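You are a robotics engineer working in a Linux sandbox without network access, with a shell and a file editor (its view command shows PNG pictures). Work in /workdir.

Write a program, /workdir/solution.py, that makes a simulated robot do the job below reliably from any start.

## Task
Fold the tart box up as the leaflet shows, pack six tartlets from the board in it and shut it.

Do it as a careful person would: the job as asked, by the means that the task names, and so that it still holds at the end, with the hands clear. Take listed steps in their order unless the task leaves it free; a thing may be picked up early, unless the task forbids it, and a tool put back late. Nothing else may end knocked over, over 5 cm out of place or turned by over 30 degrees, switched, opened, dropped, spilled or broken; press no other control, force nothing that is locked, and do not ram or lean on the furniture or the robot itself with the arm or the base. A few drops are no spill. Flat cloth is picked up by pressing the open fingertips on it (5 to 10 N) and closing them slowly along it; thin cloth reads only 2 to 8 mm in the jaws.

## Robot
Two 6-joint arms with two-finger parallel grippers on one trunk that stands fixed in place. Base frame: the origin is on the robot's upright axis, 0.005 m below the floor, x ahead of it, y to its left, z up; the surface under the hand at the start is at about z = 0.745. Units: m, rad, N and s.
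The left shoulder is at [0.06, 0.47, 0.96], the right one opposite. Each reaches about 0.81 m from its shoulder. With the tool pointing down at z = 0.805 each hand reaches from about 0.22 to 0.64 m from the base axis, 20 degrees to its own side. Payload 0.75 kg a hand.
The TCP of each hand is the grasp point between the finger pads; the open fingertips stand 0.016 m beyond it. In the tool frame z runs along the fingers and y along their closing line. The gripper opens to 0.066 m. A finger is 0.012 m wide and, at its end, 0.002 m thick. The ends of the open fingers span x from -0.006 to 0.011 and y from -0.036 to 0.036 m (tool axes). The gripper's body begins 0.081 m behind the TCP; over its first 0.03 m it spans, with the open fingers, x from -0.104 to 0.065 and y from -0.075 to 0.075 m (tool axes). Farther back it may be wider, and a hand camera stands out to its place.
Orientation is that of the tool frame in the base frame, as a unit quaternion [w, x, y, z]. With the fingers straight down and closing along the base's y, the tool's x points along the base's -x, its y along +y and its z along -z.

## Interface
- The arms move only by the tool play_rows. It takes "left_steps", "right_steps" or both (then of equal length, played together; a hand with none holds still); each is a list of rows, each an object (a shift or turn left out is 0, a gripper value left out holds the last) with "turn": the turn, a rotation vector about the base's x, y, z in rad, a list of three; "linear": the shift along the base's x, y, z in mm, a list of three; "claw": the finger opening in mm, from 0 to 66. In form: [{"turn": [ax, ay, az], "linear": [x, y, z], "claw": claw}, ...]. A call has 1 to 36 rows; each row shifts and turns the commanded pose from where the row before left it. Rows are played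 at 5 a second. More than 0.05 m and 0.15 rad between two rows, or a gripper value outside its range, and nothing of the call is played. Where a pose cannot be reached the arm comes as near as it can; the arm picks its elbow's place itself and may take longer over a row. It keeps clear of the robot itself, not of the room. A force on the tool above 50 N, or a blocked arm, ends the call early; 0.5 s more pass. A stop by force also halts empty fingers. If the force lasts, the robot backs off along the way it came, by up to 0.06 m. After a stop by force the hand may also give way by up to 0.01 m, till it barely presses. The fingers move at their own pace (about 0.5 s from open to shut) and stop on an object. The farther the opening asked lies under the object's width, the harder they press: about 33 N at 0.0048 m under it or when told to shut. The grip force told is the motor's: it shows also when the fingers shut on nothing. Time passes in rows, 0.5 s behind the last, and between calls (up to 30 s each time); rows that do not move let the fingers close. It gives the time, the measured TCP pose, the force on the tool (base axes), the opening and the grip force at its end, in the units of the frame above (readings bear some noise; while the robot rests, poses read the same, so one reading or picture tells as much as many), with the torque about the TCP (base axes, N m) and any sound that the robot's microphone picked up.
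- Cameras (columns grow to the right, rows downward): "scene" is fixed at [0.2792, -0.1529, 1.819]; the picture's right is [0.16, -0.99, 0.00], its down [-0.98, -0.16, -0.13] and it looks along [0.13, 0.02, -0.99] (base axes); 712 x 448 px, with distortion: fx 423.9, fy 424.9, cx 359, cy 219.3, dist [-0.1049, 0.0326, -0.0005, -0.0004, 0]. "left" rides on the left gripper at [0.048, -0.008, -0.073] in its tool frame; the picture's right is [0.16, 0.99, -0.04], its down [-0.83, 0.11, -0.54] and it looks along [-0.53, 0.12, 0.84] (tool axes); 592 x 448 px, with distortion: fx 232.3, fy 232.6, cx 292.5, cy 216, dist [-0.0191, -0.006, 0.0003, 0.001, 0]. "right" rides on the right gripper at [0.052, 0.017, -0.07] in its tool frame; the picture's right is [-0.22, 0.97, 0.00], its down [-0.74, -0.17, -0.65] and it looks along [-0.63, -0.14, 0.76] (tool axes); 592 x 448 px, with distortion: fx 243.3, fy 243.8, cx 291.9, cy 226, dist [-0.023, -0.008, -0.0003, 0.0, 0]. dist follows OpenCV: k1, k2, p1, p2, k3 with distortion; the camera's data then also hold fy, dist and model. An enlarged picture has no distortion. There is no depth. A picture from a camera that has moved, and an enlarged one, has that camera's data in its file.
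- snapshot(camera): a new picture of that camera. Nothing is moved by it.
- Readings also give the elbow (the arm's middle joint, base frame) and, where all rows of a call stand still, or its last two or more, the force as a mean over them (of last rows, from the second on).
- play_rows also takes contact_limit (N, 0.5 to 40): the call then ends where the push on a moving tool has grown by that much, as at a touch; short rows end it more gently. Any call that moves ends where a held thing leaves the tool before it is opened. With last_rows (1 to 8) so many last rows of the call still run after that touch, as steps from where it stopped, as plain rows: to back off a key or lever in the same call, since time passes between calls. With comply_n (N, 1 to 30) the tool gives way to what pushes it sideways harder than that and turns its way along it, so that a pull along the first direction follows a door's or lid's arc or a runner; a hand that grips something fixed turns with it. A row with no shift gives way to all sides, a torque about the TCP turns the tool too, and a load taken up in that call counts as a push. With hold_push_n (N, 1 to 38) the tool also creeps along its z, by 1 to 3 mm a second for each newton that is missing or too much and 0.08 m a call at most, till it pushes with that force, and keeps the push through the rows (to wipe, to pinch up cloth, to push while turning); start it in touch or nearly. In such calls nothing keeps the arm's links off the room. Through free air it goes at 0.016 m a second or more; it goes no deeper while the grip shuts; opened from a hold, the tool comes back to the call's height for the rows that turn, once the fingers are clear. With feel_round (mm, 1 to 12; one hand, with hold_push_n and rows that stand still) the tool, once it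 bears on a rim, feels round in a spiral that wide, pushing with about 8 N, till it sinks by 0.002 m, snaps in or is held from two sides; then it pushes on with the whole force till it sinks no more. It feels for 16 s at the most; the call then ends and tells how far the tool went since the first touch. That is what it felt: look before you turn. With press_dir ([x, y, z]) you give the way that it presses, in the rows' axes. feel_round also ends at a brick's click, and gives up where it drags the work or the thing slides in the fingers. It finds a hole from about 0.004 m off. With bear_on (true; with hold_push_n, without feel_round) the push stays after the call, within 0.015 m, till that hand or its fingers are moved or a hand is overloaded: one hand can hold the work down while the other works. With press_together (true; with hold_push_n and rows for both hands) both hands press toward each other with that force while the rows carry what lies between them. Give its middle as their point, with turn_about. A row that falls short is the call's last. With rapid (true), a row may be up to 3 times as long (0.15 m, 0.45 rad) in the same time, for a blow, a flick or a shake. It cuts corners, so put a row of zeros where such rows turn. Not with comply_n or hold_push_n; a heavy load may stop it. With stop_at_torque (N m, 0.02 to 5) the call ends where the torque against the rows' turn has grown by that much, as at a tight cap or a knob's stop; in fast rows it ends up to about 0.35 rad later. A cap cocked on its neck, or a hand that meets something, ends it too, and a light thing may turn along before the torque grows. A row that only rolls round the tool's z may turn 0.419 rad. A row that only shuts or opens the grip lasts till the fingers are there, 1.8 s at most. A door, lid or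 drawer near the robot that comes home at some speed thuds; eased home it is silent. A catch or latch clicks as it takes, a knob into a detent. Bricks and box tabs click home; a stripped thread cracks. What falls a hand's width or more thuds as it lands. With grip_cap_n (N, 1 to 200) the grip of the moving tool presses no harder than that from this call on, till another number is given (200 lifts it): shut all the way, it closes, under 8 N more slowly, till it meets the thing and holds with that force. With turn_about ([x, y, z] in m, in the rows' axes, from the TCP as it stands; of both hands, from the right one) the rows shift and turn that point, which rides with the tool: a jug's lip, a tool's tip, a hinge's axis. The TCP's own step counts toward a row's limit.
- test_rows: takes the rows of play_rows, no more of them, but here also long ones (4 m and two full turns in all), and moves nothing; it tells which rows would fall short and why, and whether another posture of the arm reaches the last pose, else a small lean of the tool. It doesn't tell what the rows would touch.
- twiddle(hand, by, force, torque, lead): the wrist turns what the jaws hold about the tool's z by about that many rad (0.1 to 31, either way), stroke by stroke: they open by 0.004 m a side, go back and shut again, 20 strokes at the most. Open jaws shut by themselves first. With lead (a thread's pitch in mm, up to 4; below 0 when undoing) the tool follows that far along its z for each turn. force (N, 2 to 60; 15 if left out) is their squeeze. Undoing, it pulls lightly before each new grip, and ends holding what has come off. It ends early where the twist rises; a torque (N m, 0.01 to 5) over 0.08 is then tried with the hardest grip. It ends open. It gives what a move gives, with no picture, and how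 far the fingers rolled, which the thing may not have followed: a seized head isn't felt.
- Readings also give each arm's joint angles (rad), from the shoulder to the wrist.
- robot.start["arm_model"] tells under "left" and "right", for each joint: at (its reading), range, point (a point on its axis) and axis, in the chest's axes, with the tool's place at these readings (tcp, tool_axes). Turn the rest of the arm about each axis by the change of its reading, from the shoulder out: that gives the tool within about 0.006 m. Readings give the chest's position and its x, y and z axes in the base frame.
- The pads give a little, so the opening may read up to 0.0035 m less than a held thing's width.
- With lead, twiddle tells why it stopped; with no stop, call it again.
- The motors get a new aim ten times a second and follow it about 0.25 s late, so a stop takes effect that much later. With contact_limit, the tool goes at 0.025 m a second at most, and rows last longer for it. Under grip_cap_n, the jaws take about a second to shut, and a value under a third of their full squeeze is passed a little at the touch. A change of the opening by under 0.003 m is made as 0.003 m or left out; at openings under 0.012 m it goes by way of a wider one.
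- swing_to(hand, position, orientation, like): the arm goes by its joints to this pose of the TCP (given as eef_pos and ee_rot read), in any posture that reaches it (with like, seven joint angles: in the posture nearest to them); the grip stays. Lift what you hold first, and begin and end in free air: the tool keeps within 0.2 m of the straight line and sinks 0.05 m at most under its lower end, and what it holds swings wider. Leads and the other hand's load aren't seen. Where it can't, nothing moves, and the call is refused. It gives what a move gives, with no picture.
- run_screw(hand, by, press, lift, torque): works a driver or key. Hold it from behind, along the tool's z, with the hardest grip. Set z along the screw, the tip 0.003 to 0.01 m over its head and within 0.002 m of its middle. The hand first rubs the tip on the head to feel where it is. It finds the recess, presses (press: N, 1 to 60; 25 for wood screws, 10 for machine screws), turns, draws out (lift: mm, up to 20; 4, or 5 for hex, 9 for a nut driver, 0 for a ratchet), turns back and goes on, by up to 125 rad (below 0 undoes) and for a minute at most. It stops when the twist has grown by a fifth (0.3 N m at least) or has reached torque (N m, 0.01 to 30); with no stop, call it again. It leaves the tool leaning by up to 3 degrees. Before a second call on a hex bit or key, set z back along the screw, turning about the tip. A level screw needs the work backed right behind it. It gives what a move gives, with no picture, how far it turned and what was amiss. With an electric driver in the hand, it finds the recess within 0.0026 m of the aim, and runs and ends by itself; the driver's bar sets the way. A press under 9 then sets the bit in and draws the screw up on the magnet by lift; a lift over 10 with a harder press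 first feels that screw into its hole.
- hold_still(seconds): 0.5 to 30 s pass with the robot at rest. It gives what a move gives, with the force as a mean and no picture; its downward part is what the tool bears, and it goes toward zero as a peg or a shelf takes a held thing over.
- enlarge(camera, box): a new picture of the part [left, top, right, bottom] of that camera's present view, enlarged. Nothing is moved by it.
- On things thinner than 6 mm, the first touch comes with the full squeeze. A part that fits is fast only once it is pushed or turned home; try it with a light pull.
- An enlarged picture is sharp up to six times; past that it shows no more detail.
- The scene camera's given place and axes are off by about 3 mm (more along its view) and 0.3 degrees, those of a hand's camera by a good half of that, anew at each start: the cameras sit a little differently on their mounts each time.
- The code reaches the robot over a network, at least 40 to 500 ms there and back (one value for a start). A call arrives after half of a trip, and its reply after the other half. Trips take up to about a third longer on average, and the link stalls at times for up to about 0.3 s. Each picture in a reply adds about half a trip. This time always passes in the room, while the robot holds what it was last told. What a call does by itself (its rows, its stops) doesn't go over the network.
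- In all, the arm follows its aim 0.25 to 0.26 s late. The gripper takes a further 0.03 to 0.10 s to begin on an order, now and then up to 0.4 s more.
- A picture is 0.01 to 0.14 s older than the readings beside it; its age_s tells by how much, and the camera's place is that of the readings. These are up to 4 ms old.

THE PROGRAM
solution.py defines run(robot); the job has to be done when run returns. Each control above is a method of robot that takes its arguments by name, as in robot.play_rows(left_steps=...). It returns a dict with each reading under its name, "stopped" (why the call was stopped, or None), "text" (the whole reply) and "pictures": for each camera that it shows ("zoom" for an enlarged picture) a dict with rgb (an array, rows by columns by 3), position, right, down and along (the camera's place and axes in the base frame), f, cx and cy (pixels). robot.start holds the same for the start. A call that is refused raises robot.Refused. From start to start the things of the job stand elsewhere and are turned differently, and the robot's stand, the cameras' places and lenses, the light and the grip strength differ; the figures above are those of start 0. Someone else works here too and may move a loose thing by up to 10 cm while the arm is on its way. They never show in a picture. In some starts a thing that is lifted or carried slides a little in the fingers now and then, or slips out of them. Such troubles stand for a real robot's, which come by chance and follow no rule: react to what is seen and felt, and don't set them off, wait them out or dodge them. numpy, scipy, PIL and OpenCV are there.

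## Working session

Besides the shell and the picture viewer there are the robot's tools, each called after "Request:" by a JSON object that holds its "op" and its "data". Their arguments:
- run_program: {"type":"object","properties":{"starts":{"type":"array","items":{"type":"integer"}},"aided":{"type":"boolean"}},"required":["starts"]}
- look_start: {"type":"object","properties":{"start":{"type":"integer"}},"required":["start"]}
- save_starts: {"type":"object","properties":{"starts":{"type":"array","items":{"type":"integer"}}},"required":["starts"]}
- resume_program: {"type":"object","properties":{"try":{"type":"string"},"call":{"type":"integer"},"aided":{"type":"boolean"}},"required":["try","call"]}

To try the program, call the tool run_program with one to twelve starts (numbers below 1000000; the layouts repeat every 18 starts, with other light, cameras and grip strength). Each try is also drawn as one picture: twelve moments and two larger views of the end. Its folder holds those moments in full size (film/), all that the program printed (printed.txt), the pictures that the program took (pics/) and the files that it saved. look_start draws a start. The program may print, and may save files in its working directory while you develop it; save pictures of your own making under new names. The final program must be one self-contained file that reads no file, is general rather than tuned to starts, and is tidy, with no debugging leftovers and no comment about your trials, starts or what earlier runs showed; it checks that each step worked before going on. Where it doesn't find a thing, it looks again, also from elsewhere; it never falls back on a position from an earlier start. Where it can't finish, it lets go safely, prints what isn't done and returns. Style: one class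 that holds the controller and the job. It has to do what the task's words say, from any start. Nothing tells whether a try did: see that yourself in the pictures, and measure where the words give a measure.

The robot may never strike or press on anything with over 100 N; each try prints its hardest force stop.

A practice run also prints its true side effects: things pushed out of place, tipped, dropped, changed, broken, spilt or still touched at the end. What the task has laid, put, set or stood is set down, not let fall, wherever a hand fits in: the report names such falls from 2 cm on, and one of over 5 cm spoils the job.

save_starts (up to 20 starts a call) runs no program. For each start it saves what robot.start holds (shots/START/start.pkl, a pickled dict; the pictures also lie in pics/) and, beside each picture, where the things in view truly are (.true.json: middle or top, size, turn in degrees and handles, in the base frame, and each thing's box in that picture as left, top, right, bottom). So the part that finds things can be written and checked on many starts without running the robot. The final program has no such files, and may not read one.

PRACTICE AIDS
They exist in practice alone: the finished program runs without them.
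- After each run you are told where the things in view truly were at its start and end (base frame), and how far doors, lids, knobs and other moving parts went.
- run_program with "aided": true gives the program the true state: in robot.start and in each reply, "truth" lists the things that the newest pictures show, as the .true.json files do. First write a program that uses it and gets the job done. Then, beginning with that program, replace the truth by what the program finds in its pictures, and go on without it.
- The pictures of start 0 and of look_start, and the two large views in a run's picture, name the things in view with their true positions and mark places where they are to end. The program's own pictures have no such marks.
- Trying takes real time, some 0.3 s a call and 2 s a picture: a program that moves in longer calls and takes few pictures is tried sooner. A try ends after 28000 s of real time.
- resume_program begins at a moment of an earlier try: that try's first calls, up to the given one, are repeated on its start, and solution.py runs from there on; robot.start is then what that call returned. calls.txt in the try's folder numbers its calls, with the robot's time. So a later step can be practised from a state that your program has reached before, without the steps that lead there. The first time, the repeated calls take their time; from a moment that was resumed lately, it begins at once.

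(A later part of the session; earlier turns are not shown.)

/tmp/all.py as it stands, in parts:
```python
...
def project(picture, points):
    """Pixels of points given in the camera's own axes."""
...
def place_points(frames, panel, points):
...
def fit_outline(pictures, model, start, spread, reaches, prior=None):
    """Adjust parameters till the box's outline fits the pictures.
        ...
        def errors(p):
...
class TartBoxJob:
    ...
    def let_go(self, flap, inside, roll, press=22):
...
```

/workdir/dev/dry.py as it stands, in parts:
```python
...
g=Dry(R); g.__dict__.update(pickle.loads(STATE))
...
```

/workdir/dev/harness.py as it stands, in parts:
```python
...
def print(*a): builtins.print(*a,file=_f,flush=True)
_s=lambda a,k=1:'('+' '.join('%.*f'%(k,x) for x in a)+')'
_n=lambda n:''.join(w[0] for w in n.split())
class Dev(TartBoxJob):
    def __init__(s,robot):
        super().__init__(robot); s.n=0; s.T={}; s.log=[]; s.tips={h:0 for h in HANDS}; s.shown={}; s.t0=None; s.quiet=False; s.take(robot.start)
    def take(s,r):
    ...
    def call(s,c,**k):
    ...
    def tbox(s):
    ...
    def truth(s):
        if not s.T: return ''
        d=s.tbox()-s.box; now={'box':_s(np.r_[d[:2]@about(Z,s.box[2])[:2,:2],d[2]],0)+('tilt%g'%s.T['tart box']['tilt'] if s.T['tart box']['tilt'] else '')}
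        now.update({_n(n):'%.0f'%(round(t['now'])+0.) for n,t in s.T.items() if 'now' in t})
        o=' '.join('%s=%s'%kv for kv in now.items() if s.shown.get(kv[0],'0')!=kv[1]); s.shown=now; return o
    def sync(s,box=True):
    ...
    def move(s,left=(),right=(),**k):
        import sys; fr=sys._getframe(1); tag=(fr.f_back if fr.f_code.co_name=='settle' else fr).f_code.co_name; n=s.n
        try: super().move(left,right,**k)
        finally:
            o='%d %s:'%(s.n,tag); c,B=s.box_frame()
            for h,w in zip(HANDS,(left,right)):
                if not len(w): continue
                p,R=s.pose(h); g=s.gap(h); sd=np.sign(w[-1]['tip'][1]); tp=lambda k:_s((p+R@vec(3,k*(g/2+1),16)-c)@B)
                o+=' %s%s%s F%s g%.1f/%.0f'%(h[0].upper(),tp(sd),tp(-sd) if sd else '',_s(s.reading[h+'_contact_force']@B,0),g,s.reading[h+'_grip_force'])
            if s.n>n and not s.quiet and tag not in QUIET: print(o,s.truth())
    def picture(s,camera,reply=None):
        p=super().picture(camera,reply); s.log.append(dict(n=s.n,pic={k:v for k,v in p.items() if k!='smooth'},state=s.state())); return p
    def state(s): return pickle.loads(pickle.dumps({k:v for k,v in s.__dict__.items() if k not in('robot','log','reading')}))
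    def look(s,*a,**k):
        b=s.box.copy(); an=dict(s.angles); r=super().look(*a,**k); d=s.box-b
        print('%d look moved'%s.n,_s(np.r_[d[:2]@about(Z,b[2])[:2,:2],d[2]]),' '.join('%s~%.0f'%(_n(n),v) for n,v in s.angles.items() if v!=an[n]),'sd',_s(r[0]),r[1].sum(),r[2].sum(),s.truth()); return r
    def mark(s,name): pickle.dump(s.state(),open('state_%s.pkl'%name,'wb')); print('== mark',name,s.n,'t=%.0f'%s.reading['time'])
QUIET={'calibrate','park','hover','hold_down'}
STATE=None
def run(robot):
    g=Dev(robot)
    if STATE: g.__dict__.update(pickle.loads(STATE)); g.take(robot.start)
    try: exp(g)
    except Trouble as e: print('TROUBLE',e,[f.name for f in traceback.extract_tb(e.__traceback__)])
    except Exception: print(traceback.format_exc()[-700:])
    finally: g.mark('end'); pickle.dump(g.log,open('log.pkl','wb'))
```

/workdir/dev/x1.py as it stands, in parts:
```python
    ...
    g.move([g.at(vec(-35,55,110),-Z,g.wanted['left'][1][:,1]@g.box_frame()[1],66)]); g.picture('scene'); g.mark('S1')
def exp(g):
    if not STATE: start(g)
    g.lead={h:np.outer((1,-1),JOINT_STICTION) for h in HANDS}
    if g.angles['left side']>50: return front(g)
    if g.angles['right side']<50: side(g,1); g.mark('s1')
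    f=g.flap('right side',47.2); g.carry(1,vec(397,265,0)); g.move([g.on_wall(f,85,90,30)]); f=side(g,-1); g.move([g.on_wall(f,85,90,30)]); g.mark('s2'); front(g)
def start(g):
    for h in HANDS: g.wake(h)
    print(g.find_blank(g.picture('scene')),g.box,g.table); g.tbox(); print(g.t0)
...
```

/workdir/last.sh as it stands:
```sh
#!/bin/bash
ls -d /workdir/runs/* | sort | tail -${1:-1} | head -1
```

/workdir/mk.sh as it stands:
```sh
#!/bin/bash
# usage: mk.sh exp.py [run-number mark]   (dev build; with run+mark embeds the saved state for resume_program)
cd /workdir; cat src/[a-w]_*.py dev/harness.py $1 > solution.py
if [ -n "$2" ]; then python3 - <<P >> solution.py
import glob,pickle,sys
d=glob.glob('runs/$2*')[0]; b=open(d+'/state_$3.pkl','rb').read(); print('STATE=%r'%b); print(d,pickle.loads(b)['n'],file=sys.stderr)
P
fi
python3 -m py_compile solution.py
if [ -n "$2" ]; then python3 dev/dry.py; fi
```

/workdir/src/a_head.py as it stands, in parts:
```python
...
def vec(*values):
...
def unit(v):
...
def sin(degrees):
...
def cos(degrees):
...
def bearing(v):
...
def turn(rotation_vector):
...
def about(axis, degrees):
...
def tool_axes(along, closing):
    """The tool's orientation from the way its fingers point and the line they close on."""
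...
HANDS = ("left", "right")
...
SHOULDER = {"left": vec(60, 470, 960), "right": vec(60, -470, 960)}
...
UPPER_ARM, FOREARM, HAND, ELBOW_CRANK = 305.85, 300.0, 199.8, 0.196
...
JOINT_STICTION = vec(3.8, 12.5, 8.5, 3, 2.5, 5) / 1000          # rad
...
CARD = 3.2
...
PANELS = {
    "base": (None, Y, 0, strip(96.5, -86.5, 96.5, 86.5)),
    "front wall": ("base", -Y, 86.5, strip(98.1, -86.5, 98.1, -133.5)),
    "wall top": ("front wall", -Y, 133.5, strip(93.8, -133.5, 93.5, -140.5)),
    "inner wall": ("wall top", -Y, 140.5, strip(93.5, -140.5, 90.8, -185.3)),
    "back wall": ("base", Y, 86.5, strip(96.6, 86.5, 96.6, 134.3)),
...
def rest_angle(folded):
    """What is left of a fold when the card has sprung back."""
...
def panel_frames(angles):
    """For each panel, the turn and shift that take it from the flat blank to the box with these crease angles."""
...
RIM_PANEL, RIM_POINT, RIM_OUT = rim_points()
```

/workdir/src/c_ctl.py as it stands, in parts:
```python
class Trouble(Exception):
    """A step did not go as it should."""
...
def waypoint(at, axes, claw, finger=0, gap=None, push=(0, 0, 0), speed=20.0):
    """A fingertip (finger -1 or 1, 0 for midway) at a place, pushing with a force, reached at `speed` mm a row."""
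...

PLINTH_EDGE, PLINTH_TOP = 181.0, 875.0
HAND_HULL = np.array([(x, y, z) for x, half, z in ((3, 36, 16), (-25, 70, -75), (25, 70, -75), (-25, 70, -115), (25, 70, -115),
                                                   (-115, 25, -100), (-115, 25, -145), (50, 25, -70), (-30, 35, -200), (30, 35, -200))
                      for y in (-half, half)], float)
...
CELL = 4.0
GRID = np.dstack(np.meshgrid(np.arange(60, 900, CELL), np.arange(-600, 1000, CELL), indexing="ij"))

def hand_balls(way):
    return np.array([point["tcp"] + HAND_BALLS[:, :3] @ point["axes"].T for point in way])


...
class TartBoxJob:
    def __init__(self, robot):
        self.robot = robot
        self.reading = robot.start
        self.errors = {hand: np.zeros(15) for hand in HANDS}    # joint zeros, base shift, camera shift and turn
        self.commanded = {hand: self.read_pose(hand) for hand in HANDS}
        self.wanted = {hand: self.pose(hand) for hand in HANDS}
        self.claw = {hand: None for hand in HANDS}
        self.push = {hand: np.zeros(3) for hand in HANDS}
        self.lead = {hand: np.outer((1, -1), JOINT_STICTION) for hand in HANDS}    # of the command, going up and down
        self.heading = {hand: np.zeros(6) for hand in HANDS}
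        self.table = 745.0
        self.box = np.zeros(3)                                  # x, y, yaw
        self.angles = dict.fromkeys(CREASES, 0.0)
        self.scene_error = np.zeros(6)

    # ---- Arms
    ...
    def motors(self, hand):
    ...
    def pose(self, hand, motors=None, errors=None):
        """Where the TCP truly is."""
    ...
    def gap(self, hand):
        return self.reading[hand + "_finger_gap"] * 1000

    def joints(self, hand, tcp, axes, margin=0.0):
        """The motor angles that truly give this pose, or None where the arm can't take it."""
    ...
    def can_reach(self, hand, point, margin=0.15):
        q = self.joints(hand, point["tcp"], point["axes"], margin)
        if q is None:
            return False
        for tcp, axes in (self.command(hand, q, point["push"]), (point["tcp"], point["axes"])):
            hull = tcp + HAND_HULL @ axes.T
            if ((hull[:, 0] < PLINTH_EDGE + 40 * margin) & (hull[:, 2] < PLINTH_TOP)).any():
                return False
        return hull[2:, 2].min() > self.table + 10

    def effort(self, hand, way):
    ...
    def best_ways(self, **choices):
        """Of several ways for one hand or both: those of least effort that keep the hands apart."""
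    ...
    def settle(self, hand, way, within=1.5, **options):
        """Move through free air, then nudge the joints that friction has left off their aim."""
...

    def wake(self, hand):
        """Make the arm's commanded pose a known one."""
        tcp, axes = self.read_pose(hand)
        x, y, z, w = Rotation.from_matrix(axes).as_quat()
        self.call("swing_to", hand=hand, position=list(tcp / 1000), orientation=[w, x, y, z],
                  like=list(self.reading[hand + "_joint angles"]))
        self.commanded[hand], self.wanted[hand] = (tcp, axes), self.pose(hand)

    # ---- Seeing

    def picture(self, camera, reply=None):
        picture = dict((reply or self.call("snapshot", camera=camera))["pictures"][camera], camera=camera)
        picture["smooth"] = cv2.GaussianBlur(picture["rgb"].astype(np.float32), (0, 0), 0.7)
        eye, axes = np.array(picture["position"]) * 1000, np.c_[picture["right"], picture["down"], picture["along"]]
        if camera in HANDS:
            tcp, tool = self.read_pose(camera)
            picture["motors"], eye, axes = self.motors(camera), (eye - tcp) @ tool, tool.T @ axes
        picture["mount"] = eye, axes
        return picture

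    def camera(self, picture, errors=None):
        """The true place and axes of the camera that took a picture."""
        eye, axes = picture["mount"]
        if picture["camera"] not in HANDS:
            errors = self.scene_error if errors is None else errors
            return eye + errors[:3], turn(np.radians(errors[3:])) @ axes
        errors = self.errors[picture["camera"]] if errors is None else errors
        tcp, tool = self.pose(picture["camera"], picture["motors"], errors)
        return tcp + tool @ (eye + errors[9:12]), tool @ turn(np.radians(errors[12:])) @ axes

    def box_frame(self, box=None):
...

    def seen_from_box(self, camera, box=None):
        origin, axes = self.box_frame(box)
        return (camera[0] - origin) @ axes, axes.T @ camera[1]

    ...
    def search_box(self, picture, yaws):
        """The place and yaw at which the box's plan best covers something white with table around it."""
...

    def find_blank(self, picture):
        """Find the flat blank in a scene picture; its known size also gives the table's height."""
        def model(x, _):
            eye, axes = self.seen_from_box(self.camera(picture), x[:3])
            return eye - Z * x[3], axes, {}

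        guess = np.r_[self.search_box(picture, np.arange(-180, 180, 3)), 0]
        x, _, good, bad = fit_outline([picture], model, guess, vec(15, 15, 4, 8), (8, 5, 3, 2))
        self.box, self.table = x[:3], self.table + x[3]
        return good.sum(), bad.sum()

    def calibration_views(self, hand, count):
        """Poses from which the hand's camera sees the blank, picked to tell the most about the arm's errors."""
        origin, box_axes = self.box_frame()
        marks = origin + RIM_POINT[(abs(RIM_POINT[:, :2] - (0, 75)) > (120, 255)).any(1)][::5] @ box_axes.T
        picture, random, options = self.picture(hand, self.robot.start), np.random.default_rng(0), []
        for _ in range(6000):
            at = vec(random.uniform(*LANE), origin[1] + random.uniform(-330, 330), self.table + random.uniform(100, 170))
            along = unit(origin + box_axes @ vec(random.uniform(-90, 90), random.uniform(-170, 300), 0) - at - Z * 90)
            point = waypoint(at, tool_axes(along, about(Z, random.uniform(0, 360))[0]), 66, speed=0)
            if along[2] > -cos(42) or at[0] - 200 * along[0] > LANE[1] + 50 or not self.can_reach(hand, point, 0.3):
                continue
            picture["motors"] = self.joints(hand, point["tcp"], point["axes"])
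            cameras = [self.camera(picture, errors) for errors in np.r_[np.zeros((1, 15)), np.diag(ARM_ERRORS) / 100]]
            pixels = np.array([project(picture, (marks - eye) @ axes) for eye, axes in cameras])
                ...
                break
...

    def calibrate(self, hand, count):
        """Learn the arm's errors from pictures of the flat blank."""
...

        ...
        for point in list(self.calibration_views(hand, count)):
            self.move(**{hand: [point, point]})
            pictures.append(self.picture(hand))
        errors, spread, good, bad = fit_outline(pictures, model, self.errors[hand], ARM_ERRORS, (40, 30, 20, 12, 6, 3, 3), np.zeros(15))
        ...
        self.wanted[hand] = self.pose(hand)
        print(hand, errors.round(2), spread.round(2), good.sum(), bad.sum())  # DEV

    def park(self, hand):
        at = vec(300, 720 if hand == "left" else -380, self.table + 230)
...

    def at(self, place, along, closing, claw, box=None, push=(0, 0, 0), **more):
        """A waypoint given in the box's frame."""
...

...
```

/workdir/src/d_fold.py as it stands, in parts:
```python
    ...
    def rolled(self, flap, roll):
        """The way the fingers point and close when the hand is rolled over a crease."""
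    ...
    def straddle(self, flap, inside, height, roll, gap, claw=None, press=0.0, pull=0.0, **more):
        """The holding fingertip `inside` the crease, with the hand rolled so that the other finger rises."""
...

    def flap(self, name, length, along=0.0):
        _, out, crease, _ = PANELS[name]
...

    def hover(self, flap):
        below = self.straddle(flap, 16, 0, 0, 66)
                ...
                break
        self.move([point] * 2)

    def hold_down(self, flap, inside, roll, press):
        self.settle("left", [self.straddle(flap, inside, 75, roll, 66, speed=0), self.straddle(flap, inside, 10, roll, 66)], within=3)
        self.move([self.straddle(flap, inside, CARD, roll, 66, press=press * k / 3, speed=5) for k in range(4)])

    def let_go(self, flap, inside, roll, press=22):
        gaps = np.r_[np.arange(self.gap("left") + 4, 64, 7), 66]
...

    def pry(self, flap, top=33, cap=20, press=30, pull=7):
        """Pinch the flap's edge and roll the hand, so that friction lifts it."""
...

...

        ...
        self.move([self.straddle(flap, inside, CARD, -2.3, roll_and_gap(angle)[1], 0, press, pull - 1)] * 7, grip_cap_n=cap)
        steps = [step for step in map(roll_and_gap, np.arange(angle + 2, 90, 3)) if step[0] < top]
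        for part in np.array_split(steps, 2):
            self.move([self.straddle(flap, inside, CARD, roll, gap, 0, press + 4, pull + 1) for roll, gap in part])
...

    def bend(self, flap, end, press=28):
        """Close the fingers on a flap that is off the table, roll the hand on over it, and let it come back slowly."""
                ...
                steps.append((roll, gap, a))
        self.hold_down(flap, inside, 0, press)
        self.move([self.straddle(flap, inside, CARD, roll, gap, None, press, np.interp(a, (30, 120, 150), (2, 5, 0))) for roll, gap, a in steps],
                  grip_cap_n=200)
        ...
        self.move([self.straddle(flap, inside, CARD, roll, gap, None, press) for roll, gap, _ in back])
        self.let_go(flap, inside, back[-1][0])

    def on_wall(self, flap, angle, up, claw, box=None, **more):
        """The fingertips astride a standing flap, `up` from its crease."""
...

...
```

```bash
cd /workdir && mkdir -p old && cp -r src old/src_065 && python3 - <<'P'
s=open('src/c_ctl.py').read()
i=s.index("    # ---- Seeing")
ctl,see=s[:i].rstrip()+"\n",s[i:]
ctl=ctl.replace('''PLINTH_EDGE, PLINTH_TOP''','''def backed(point, by, claw):
    return dict(point, tcp=point["tcp"] - point["axes"][:, 2] * by, claw=claw, push=np.zeros(3), speed=20.0)


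def taking(point, opening):
    """The way in to pinch something at a waypoint."""
    return [backed(point, 50, opening), backed(point, 0, opening)] + [backed(point, 0, 0)] * 4


def leaving(point):
    """The way to ease a pinch and draw back."""
    return [backed(point, 0, claw) for claw in (0, 8, 14, 24, 24)] + [backed(point, 45, 24)]


PLINTH_EDGE, PLINTH_TOP''',1)
ctl=ctl.replace('''def hand_balls''','''def on_grid(image, places):
    cells = np.clip(np.round((places[..., :2] - GRID[0, 0]) / CELL).astype(int), 0, np.array(image.shape[:2]) - 1)
    return image[cells[..., 0], cells[..., 1]]


def hand_balls''',1)
ctl=ctl.replace('''        self.scene_error = np.zeros(6)
''','''        self.heights = np.zeros(GRID.shape[:2])                 # of what else stands on the table
''')
ctl=ctl.replace('''        return hull[2:, 2].min() > self.table + 10
''','''        return (hull[:, 2] - on_grid(self.heights, hull))[2:].min() > self.table + 5 + 60 * margin
''')
ctl=ctl.replace('''    def wake(self''','''    def here(self, hand):
        tcp, axes = self.wanted[hand]
        return waypoint(tcp + axes @ vec(3, 0, 16), axes, self.gap(hand) if self.claw[hand] is None else self.claw[hand])

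    def aloft(self, hand, point):
        """The waypoint raised clear of the box, and drawn towards the shoulder as far as the arm needs it."""
        top = max(place_points(panel_frames(self.angles), RIM_PANEL, RIM_POINT)[:, 2].max(), 50) + 35
        tcp = point["tcp"] + Z * max(self.table + top - (point["tcp"] + HAND_HULL @ point["axes"].T)[:, 2].min(), 0)
        for back in range(0, 100, 8):
            nearer = tcp + unit((SHOULDER[hand] - tcp + HAND * point["axes"][:, 2]) * (1, 1, 0)) * back
            if self.joints(hand, nearer, point["axes"]) is not None:
                return dict(point, tcp=nearer, push=np.zeros(3), speed=0)
        return dict(point, speed=0)

    def route(self, hand, point):
        """The way to a waypoint over everything that lies on the table."""
        ends = [self.aloft(hand, self.here(hand)), self.aloft(hand, point)]
        first, last = (self.joints(hand, end["tcp"], end["axes"]) for end in ends)
        if first is None or last is None:
            return [ends[1], dict(point, speed=0)]
        middle = [self.pose(hand, q) for q in np.linspace(first, last, int(abs(last - first).max() / 0.7) + 2)[1:-1]]
        return [ends[0], *(self.aloft(hand, dict(ends[1], tcp=tcp, axes=axes)) for tcp, axes in middle), ends[1], dict(point, speed=0)]

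    def travel(self, hand, point):
        self.move(**{hand: self.route(hand, point) + [point]})

    def approach(self, hand, way, within=2.5):
        """Come to rest at the second waypoint of a way, by way of the first."""
        self.lead[hand] = np.outer((1, -1), JOINT_STICTION)
        self.settle(hand, self.route(hand, way[0]) + [dict(way[1], speed=20)], within, grip_cap_n=200)

    def park(self, *hands):
        self.move(**{hand: self.route(hand, waypoint(SHOULDER[hand] * (1, 1.1, 1) + vec(200, 0, 20), tool_axes(-Z, Y), 66)) for hand in hands})

    def wake(self''',1)
open('src/c_ctl.py','w').write(ctl)

see=see.replace('''        picture = dict((reply or self.call("snapshot", camera=camera))["pictures"][camera], camera=camera)
''','''        pictures = (reply or self.call("snapshot", camera=camera))["pictures"]
        picture = dict(pictures.get("zoom") or pictures[camera], camera=camera)
''')
see=see.replace('''            errors = self.scene_error if errors is None else errors
            return eye + errors[:3], turn(np.radians(errors[3:])) @ axes
''','''            return eye, axes
''')
see=see.replace('''    def camera(self''','''    def close_up(self, places, margin):
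        """An enlarged scene picture of some places and their surroundings."""
        whole = self.picture("scene", self.robot.start)
        eye, axes = self.camera(whole)
        pixels = project(whole, (places - eye) @ axes)
        margin *= whole["f"] / (eye[2] - self.table)
        box = np.clip([pixels.min(0) - margin, pixels.max(0) + margin], 0, whole["rgb"].shape[1::-1])
        return self.picture("scene", self.call("enlarge", camera="scene", box=box.astype(int).ravel().tolist()))

    def camera(self''',1)
see=see.replace('''    def seen_from_box''','''    def box_outline(self):
        origin, axes = self.box_frame()
        return origin + place_points(panel_frames(self.angles), RIM_PANEL, RIM_POINT) @ axes.T

    def seen_from_box''',1)
i=see.index("    def find_blank"); j=see.index("    def calibration_views")
see=see[:i]+'''    def find_blank(self):
        """Find the flat blank; its known size also gives the table's height."""
        def model(x, picture):
            eye, axes = self.seen_from_box(self.camera(picture), x[:3])
            return eye - Z * x[3], axes, {}

        whole = self.picture("scene")
        self.box = self.search_box(whole, np.arange(-180, 180, 3))
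        for enlarged in (False, True):
            picture = self.close_up(self.box_outline(), 25) if enlarged else whole
            x, _, good, bad = fit_outline([picture], model, np.r_[self.box, 0], vec(15, 15, 4, 8), (8, 5, 3, 2))
            self.box, self.table = x[:3], self.table + x[3]
        print("blank", self.box, round(self.table, 1), good.sum(), bad.sum())  # DEV
        return whole

'''+see[j:]
see=see.replace('''            self.move(**{hand: [point, point]})
''','''            self.travel(hand, point)
''')
i=see.index("    def park"); j=see.index("    def at(self")
see=see[:i]+see[j:]
i=see.index("    def look(")
see=see[:i]+'''    def look(self, loose=(), hands=(), shift=8.0):
        """Correct the box's place, and the angles of the loose creases (name: how far each may be off)."""
        loose = dict(loose)

        def model(x, picture):
            return *self.seen_from_box(self.camera(picture), x[:3]), {**self.angles, **dict(zip(loose, x[3:]))}

        start = np.r_[self.box, [self.angles[name] for name in loose]]
        pictures = [self.close_up(self.box_outline(), 40)] + [self.picture(hand) for hand in hands]
        x, spread, good, bad = fit_outline(pictures, model, start, vec(shift, shift, shift / 4, *loose.values()), (30, 20, 12, 8, 4, 3))
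        self.box = x[:3]
        self.angles.update(zip(loose, x[3:]))
        return spread, good, bad
'''
open('src/d_see.py','w').write("\n"+see)
P
git init -q 2>/dev/null; mv src/d_fold.py src/f_flap.py; mv src/e_front.py old/e_front.py; mv src/f_rear.py old/f_rear.py
python3 - <<'P'
s=open('/workdir/src/f_flap.py').read()
i=s.index("    def flap("); j=s.index("    def hover")
s=s[:i]+'''    def flaps(self, name):
        """The places along a flap's crease, and the turns of the hand, at which it can be worked."""
        _, out, crease, corners = PANELS[name]
        corners, lengthwise = np.c_[corners, np.zeros(len(corners))], abs(np.cross(out, Z))
        edge = corners[corners @ out > (corners @ out).max() - 1] @ lengthwise
        return [dict(name=name, out=out, length=(corners @ out).max() - crease, sense=sense, skew=skew, aside=abs(aside),
                     crease=out * crease + lengthwise * (edge.mean() + aside * np.ptp(edge)))
                for aside in (0, 0.27, -0.27) for sense in (1, -1) for skew in (0, 12, -12, 24, -24)]

    def flap(self, name):
        """The handiest way for the left hand to straddle a flap's crease."""
        def effort(flap):
            way = [self.straddle(flap, 63.5 - flap["length"] + roll / 4, CARD, roll, 66 - roll, press=30, pull=4) for roll in range(0, 43, 7)]
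            return min(self.effort("left", way), self.effort("left", way[:-1]) + 100) + 30 * flap["aside"]

        return min((dict(flap, effort=effort(flap)) for flap in self.flaps(name)), key=lambda flap: flap["effort"])

'''+s[j:]
s=s.replace("        self.move([point] * 2)\n","        self.travel(\"left\", point)\n")
s=s.replace('''        self.settle("left", [self.straddle(flap, inside, 75, roll, 66, speed=0), self.straddle(flap, inside, 10, roll, 66)], within=3)
        self.move([self.straddle(flap, inside, CARD, roll, 66, press=press * k / 3, speed=5) for k in range(4)])''',
'''        self.approach("left", [self.straddle(flap, inside, height, roll, 66) for height in (75, 10)])
        self.move([self.straddle(flap, inside, CARD, roll, 66, press=press * k / 3, pull=k, speed=5) for k in range(4)])''')
s=s.replace('''        steps = [step for step in map(roll_and_gap, np.arange(angle + 2, 90, 3)) if step[0] < top]
        for part in np.array_split(steps, 2):''','''        steps = [(roll, gap) for roll, gap in map(roll_and_gap, np.arange(angle + 2, 90, 3))
                 if roll < top and self.can_reach("left", self.straddle(flap, inside, CARD, roll, 66), 0.02)]
        for part in np.array_split(steps, 4):''')
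s=s.replace('''        self.hold_down(flap, inside, 0, press)
''','''        steps = [step for step in steps if self.joints("left", *self.straddle(flap, inside, CARD, step[0], step[1])["pose"]) is not None]
        end = steps[-1][2]
        self.hold_down(flap, inside, 0, press)
'''.replace('''self.joints("left", *self.straddle(flap, inside, CARD, step[0], step[1])["pose"]) is not None''','''not step[0] or self.can_reach("left", self.straddle(flap, inside, CARD, *step[:2]), 0.02)'''))
i=s.index("    def on_wall")
s=s[:i]+'''    def on_wall(self, flap, angle, up, box=None, **more):
        """The fingertips shut on a standing flap, `up` from its crease."""
        out, roll = flap["out"], np.clip(angle - 90, -10, 50)
        return self.at(flap["crease"] + Z * CARD / 2 + (out * cos(angle) + Z * sin(angle)) * up, *self.rolled(flap, roll), 0, box, **more)

    def handle(self, ways, opening):
        """With the left hand: pinch, follow the handiest of the ways, and let go."""
        way = self.best_ways(left=[taking(way[0], opening) + way + leaving(way[-1]) for way in ways])
        self.approach("left", way)
        self.move(way[2:])

    def crease(self, name, end=152, press=24):
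        """Take a standing side by its top and press it over."""
        angle, rest = self.angles[name], rest_angle(end - 16)
        angles = np.r_[np.arange(angle, end, 5), end, np.arange(end, rest, -4)]
        self.handle([[self.on_wall(flap, a, 35, push=-Z * np.interp(a, (85, 100, 145), (0, 5, press))) for a in angles]
                     for flap in self.flaps(name) if not flap["aside"]], 36)
        self.angles[name] = rest

    def carry(self, name, goal):
        """Slide the box to a place by one of its sides."""
        count = int(max(np.linalg.norm((goal - self.box)[:2]) / 12, abs(goal - self.box)[2] / 2.5)) + 2
        steps = [(self.angles[name], self.box), *((90, box) for box in np.linspace(self.box, goal, count)), (self.angles[name], goal)]
        self.handle([[self.on_wall(flap, angle, 24, box) for angle, box in steps] for flap in self.flaps(name)], 36)
        self.box = goal

    def raise_flap(self, name, end):
        for attempt in range(8):
            flap = self.flap(name)
            self.hover(flap)
            self.look({name: 15}, ["left"])
            if self.angles[name] > 45:
                return
            if self.angles[name] > 24:
                self.bend(flap, end)
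            elif self.angles[name] > 8:
                self.pry(flap, top=40, cap=12)
            else:
                self.pry(flap, top=33, cap=17)
        raise Trouble(f"the {name} won't come up")
'''
open('/workdir/src/f_flap.py','w').write(s)

s=open('/workdir/dev/harness.py').read()
i=s.index("    def picture("); j=s.index("    def mark(")
s=s[:i]+'''    def picture(s,camera,reply=None):
        p=super().picture(camera,reply)
        if reply is not s.robot.start: s.log.append(dict(n=s.n,pic={k:v for k,v in p.items() if k not in('smooth','rgb')},png=cv2.imencode('.png',p['rgb'])[1],state=s.state(),look=s.looking,motors={h:s.motors(h) for h in HANDS},gaps={h:s.gap(h) for h in HANDS}))
        return p
    def state(s): return pickle.loads(pickle.dumps({k:v for k,v in s.__dict__.items() if k not in('robot','log','reading','heights','room','support')}))
    def close_up(s,*a):
        p=super().close_up(*a)
        if s.looking and AIDED: s.sync(False)
        return p
    def look(s,*a,**k):
        b=s.box.copy(); an=dict(s.angles); s.looking=(s.n,a,k)
        if AIDED: s.sync(False)
        try: r=super().look(*a,**k)
        finally: s.looking=None
        d=s.box-b
        print('%d look'%s.n,_s(np.r_[d[:2]@about(Z,b[2])[:2,:2],d[2]],0),' '.join('%s~%.0f'%(_n(n),s.angles[n]) for n in dict(a[0] if a else ())),'%d/%d'%(r[1].sum(),r[2].sum()),s.truth())
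        if AIDED:
            s.sync(False); d=s.tbox()-s.box
            if abs(d).max()>4: s.sync()
        return r
'''+s[j:]
s=s.replace("s.quiet=False; s.take","s.quiet=False; s.looking=None; s.take")
s=s.replace("pickle.dump(s.state(),open('state_%s.pkl'%name,'wb'))","open('state_%s.pkl'%name,'wb').write(pickle.dumps({**s.state(),**{k:s.__dict__[k].astype(np.float16) for k in ('heights','room','support') if k in s.__dict__}}))")
s=s.replace("STATE=None","STATE=None; AIDED=True")
s=s.replace("tag=(fr.f_back if fr.f_code.co_name=='settle' else fr).f_code.co_name; n=s.n","n=s.n\n        while fr.f_code.co_name in ('settle','travel','handle'): fr=fr.f_back\n        tag=fr.f_code.co_name")
s=s.replace("now={'box':_s(np.r_[d[:2]@about(Z,s.box[2])[:2,:2],d[2]],0)+","now={'box':(_s(np.r_[d[:2]@about(Z,s.box[2])[:2,:2],d[2]],0) if abs(d).max()>1.6 else '0')+")
s=s.replace("'hold_down'}","'hold_down','approach','let_go'}")
s=s.replace("""        finally:
            o='%d""","""        finally:
            for h,w in zip(HANDS,(left,right)):
                if len(w): SERVO.append((s.n,tag,h,s.joints(h,*s.wanted[h]),s.motors(h),s.heading[h].copy(),s.lead[h].copy(),s.push[h],s.reading[h+'_contact_force']))
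            o='%d""")
s=s.replace("QUIET={","SERVO=[]\nQUIET={").replace("pickle.dump(g.log,open('log.pkl','wb'))","pickle.dump(g.log,open('log.pkl','wb')); pickle.dump(SERVO,open('servo.pkl','wb'))")
open('/workdir/dev/harness.py','w').write(s)
open('/workdir/dev/x1.py','w').write('''def exp(g):
    for h in HANDS: g.wake(h)
    g.park(*HANDS); g.find_blank(); g.tbox(); print(g.t0)
    g.calibrate('left',8); g.look(); g.mark('cal')
    F=[g.flap(n) for n in ('right side','left side')]; print([(round(f['effort']),f['skew'],f['aside']) for f in F])
    name=min(F,key=lambda f:f['effort'])['name']
    g.raise_flap(name,120); g.park('left')
''')
P
sed -i 's/print(hand, errors.round(2), spread.round(2), good.sum(), bad.sum())/print(hand, errors.round(2), good.sum(), bad.sum())/' src/d_see.py; ./mk.sh dev/x1.py
```

```text
(no output)
```

Request:
{"op": "run_program", "data": {"starts": [3,4], "aided": true}}

```text
start 3: the program ran to its end; ended at 2 s after 3 calls; force stops 0; side effects: none; picture: runs/066_start3/film.png
truly, at the start (base frame, m): tart box middle [0.477, 0.078, 0.749], turned -29.0 degrees; tartlet middle [0.32, -0.295, 0.77], turned -119.0 degrees; tart box inside top [0.477, 0.08, 0.751], turned -29.0 degrees; tartlet middle [0.516, -0.2, 0.77], turned 80.0 degrees; tartlet middle [0.324, -0.182, 0.77], turned -155.0 degrees; tartlet middle [0.397, -0.282, 0.77], turned 29.0 degrees; tartlet middle [0.413, -0.222, 0.77], turned -170.0 degrees; tartlet middle [0.501, -0.28, 0.77], turned 15.0 degrees; tart box left front ear middle [0.317, 0.04, 0.749], turned to -0.0 degrees (shut 90.0, open 0.0); tart box wall top middle [0.409, -0.041, 0.749], turned to -0.0 degrees (shut 90.0, open 0.0); tart box front wall middle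 [0.422, -0.018, 0.749], turned to -0.0 degrees (shut 90.0, open 0.0); tart box inner wall middle [0.396, -0.064, 0.749], turned to 0.0 degrees (shut 90.0, open 0.0); tart box left side middle [0.372, 0.138, 0.749], turned to 0.0 degrees (shut 90.0, open 0.0); board middle [0.411, -0.25, 0.754], turned 87.0 degrees; tart box right front ear middle [0.526, -0.078, 0.749], turned to -0.0 degrees (shut 90.0, open 0.0); tart box right side middle [0.581, 0.019, 0.749], turned to 0.0 degrees (shut 90.0, open 0.0)
truly, at the end (base frame, m): tart box middle [0.477, 0.078, 0.749], turned -29.0 degrees; tartlet middle [0.32, -0.295, 0.77], turned -119.0 degrees; tart box inside top [0.477, 0.08, 0.751], turned -29.0 degrees; tartlet middle [0.516, -0.2, 0.77], turned 80.0 degrees; tartlet middle [0.324, -0.182, 0.77], turned -155.0 degrees; tartlet middle [0.397, -0.282, 0.77], turned 29.0 degrees; tartlet middle [0.413, -0.222, 0.77], turned -170.0 degrees; tartlet middle [0.501, -0.28, 0.77], turned 15.0 degrees; tart box left front ear middle [0.317, 0.04, 0.749], turned to -0.0 degrees (shut 90.0, open 0.0); tart box wall top middle [0.409, -0.041, 0.749], turned to -0.0 degrees (shut 90.0, open 0.0); tart box front wall middle [0.422, -0.018, 0.749], turned to -0.0 degrees (shut 90.0, open 0.0); tart box inner wall middle [0.396, -0.064, 0.749], turned to 0.0 degrees (shut 90.0, open 0.0); tart box left side middle [0.372, 0.138, 0.749], turned to 0.0 degrees (shut 90.0, open 0.0); board middle [0.411, -0.25, 0.754], turned 87.0 degrees; tart box right front ear middle [0.526, -0.078, 0.749], turned to -0.0 degrees (shut 90.0, open 0.0); tart box right side middle [0.581, 0.019, 0.749], turned to 0.0 degrees (shut 90.0, open 0.0)
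truly, parts that move: tart box left front ear turns from 90 (shut) to 0 (open) degrees: -0 at the start, -0 to -0 on the way, -0 at the end; tart box wall top turns from 90 (shut) to 0 (open) degrees: -0 at the start, -0 to -0 on the way, -0 at the end; tart box front wall turns from 90 (shut) to 0 (open) degrees: -0 at the start, -0 to -0 on the way, -0 at the end; tart box inner wall turns from 90 (shut) to 0 (open) degrees: 0 at the start, 0 to 0 on the way, 0 at the end; tart box left side turns from 90 (shut) to 0 (open) degrees: 0 at the start, 0 to 0 on the way, 0 at the end; tart box right front ear turns from 90 (shut) to 0 (open) degrees: -0 at the start, -0 to -0 on the way, -0 at the end; tart box right side turns from 90 (shut) to 0 (open) degrees: 0 at the start, 0 to 0 on the way, 0 at the end

start 4: the program ran to its end; ended at 150 s after 61 calls; force stops 0; side effects: none; picture: runs/066_start4/film.png
truly, at the start (base frame, m): tart box middle [0.302, 0.248, 0.744], turned 10.0 degrees; tartlet middle [0.395, -0.201, 0.765], turned 38.0 degrees; tart box inside top [0.302, 0.25, 0.745], turned 10.0 degrees; tartlet middle [0.413, -0.115, 0.765], turned 165.0 degrees; tartlet middle [0.329, -0.15, 0.765], turned 87.0 degrees; tartlet middle [0.358, 0.02, 0.765], turned -49.0 degrees; tartlet middle [0.442, -0.004, 0.765], turned 171.0 degrees; tartlet middle [0.354, -0.091, 0.765], turned 77.0 degrees; board middle [0.384, -0.094, 0.748], turned -12.0 degrees; tart box right side middle [0.42, 0.27, 0.744], turned to 0.0 degrees (shut 90.0, open 0.0); tart box front wall middle [0.322, 0.14, 0.744], turned to -0.0 degrees (shut 90.0, open 0.0); tart box right front ear middle [0.44, 0.159, 0.744], turned to -0.0 degrees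 (shut 90.0, open 0.0); tart box wall top middle [0.327, 0.113, 0.744], turned to -0.0 degrees (shut 90.0, open 0.0); tart box inner wall middle [0.331, 0.087, 0.744], turned to 0.0 degrees (shut 90.0, open 0.0); tart box back wall middle [0.282, 0.357, 0.744], turned to -0.0 degrees (shut 90.0, open 0.0); tart box right back ear middle [0.4, 0.378, 0.744], turned to 0.0 degrees (shut 90.0, open 0.0)
truly, at the end (base frame, m): tart box middle [0.282, 0.248, 0.744], turned 10.0 degrees; tartlet middle [0.395, -0.201, 0.765], turned 38.0 degrees; tart box inside top [0.281, 0.25, 0.745], turned 10.0 degrees; tartlet middle [0.413, -0.115, 0.765], turned 165.0 degrees; tartlet middle [0.329, -0.15, 0.765], turned 87.0 degrees; tartlet middle [0.358, 0.02, 0.765], turned -49.0 degrees; tartlet middle [0.442, -0.004, 0.765], turned 171.0 degrees; tartlet middle [0.354, -0.091, 0.765], turned 77.0 degrees; tart box lid middle [0.243, 0.46, 0.744], turned to -0.0 degrees (shut 90.0, open 0.0); tart box lid flap middle [0.225, 0.559, 0.744], turned to 0.0 degrees (shut 90.0, open 0.0); tart box right lid wing middle [0.351, 0.483, 0.744], turned to 0.0 degrees (shut 90.0, open 0.0); tart box right back ear middle [0.373, 0.376, 0.761], turned to 0.0 degrees (shut 90.0, open 0.0); tart box back wall middle [0.262, 0.357, 0.744], turned to 0.0 degrees (shut 90.0, open 0.0); tart box right side middle [0.393, 0.268, 0.761], turned to 46.8 degrees (shut 90.0, open 0.0); tart box left side middle [0.163, 0.227, 0.744], turned to 0.0 degrees (shut 90.0, open 0.0)
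truly, parts that move: tart box right side turns from 90 (shut) to 0 (open) degrees: 0 at the start, 0 to 93.4 on the way, 46.8 at the end; tart box front wall turns from 90 (shut) to 0 (open) degrees: -0 at the start, -0 to 0.3 on the way, 0.3 at the end; tart box right front ear turns from 90 (shut) to 0 (open) degrees: -0 at the start, -0 to -0 on the way, -0 at the end; tart box wall top turns from 90 (shut) to 0 (open) degrees: -0 at the start, -0 to -0 on the way, -0 at the end; tart box inner wall turns from 90 (shut) to 0 (open) degrees: 0 at the start, 0 to 0 on the way, -0 at the end; tart box back wall turns from 90 (shut) to 0 (open) degrees: -0 at the start, -0 to 0.1 on the way, 0 at the end; tart box right back ear turns from 90 (shut) to 0 (open) degrees: 0 at the start, 0 to 0 on the way, 0 at the end; tart box lid flap turns from 90 (shut) to 0 (open) degrees: 0 at the start, 0 to 0 on the way, 0 at the end
```

```bash
cd /workdir; for k in 2 1; do cat $(./last.sh $k)/out.txt; done
```

```text
^^^^^
  File "solution.py", line 489, in move
    commands, why = self.play(commands, options)
                    ~~~~~~~~~^^^^^^^^^^^^^^^^^^^
  File "solution.py", line 435, in play
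    reply = self.call("play_rows", **rows, **options)
  File "solution.py", line 861, in call
    s.n+=1; r=super().call(c,**k); s.take(r)
              ~~~~~~~~~~~~^^^^^^^
  File "solution.py", line 356, in call
    reply = getattr(self.robot, control)(**arguments)
           ~~~~~~~~~~~~^^
Refused: 66.10000000000001 is not a number from 0 to 66

== mark end 3 t=2
blank [301.3 247.5  10.3] 736.9 220 0
[-0.7 -0.5  0.3]
left [-0.1 -0.2  0.3  0.2  0.5 -1.9  2.6  0.1 -5.2  1.8 -0.  -0.  -0.  -0.1 -0. ] 785 9
22 look (-0 0 -0)  203/1 
== mark cal 22 t=49
[(9, 0, 0), (1000, 0, 0)]
26 look (0 0 0) rs~-1 262/6 
31 pry: L(80.7 -1.2 3.0)(144.1 -1.1 0.4) F(11 -5 30) g61.4/16 
32 pry: L(80.5 -1.3 3.1)(143.2 -1.2 9.3) F(14 -5 31) g61.0/16 rs=11
33 pry: L(80.3 -1.2 3.4)(140.1 -0.9 19.2) F(12 -6 28) g59.9/15 rs=23
34 pry: L(80.1 -1.1 3.4)(135.5 -0.9 27.7) F(10 -6 28) g58.5/15 rs=35
35 pry: L(79.8 -1.4 3.5)(130.5 -1.1 33.7) F(10 -3 27) g57.0/14 rs=44
39 look (-2 0 0) rs~20 255/8 rs=18
44 pry: L(78.0 -0.1 3.2)(140.0 0.4 0.4) F(10 -3 24) g60.0/10 
45 pry: L(77.9 -0.2 3.4)(137.6 0.2 11.8) F(11 -4 32) g58.3/9 rs=33
46 pry: L(77.7 -0.2 3.2)(132.3 0.2 21.8) F(10 -3 33) g55.7/10 rs=48
47 pry: L(77.6 -0.2 3.5)(124.3 0.1 30.3) F(8 -1 28) g51.9/9 rs=64
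48 pry: L(77.3 -0.6 3.4)(116.5 -0.4 35.0) F(4 2 38) g48.3/9 rs=77
52 look (-3 1 0) rs~41 244/4 rs=38
55 bend: L(77.5 2.0 5.1)(100.8 2.2 26.0) F(3 3 37) g29.3/13 box=(-12 2 1) rs=93
56 bend: L(78.3 2.6 3.2)(129.9 2.8 3.1) F(-3 6 32) g49.6/0 box=(-14 2 1) rs=47
60 look (-15 2 -0) rs~50 230/7 box=0
== mark end 61 t=149
```

```bash
cd /workdir && python3 - <<'P'
s=open('/workdir/src/f_flap.py').read()
i=s.index("    def let_go("); j=s.index("    def bend")
s=s[:i]+'''    def easing(self, flap, inside, roll, press):
        """The way to let a flap spring back slowly."""
        return [self.straddle(flap, inside, CARD, roll, gap, press=press) for gap in np.r_[np.arange(self.gap("left") + 4, 64, 6), 66]]

    def lift_off(self, flap, inside, roll):
        self.move([self.straddle(flap, inside, CARD, roll, 66, press=12), self.straddle(flap, inside, 8, roll, 66),
                   self.straddle(flap, inside, 12, 0, 66), self.straddle(flap, min(inside, 25), 60, 0, 66)])

    def pry(self, flap, squeeze=17, pull=7, dip=2.3, press=30):
        """Pinch the flap's edge and roll the hand, so that friction lifts it; then again, with a deeper hold each time."""
        length, name = flap["length"], flap["name"]
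        inside = 63.5 - length * cos(self.angles[name]) - 2 * sin(self.angles[name])

        def roll_and_gap(angle, depth):
            edge = vec(inside + length * cos(angle), length * sin(angle) - 2.7)
            gap = np.sqrt(max(edge @ edge - depth ** 2, 1))
            return bearing(edge) - bearing((gap, depth)), gap - 1

        self.hold_down(flap, inside, -dip, press)
        for _ in range(4):
            depth = max(length * sin(self.angles[name]) - 0.7, 0)
            steps = [(*roll_and_gap(angle, depth), angle) for angle in np.arange(self.angles[name], 115, 4)]
            gap = steps[0][1]
            self.move([self.straddle(flap, inside, CARD, -dip, gap, gap - 12, press, pull - 1)] * 6, grip_cap_n=squeeze if depth < 6 else 12)
            steps = [(roll, gap, angle) for roll, gap, angle in steps[1:]
                     if roll < 33 + min(depth, 8) and (roll < 15 or self.can_reach("left", self.straddle(flap, inside, CARD, roll, gap), 0.02))]
            self.move([self.straddle(flap, inside, CARD, roll, gap, max(gap - 12, 0), press + 4, pull + 1) for roll, gap, _ in steps])
            roll, gap, angle = steps[-1]
            held = self.reading["left_grip_force"] > 4
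            self.move(self.easing(flap, inside, roll, press) + [self.straddle(flap, inside, CARD, 0, 66, press=press)] * held)
            if not held:
                break
            self.angles[name], roll = rest_angle(angle - 4), 0
            if self.angles[name] > 45:
                break
        self.lift_off(flap, inside, roll)

'''+s[j:]
s=s.replace('''        self.let_go(flap, inside, back[-1][0])''','''        self.move(self.easing(flap, inside, back[-1][0], press))
        self.lift_off(flap, inside, back[-1][0])''')
i=s.index("    def raise_flap")
s=s[:i]+'''    def raise_flap(self, name):
        for attempt in range(4):
            flap = self.flap(name)
            self.hover(flap)
            self.look({name: 15}, ["left"])
            if self.angles[name] > 42:
                return
            self.pry(flap)
        raise Trouble(f"the {name} won't come up")
'''
open('/workdir/src/f_flap.py','w').write(s)
s=open('/workdir/src/c_ctl.py').read()
s=s.replace('''return self.reading[hand + "_finger_gap"] * 1000''','''return float(np.clip(self.reading[hand + "_finger_gap"] * 1000, 0, 66))''')
open('/workdir/src/c_ctl.py','w').write(s)
P
sed -i "s/g.raise_flap(name,120); g.park('left')/g.raise_flap(name)/" dev/x1.py; ./mk.sh dev/x1.py
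```

```text
(no output)
```

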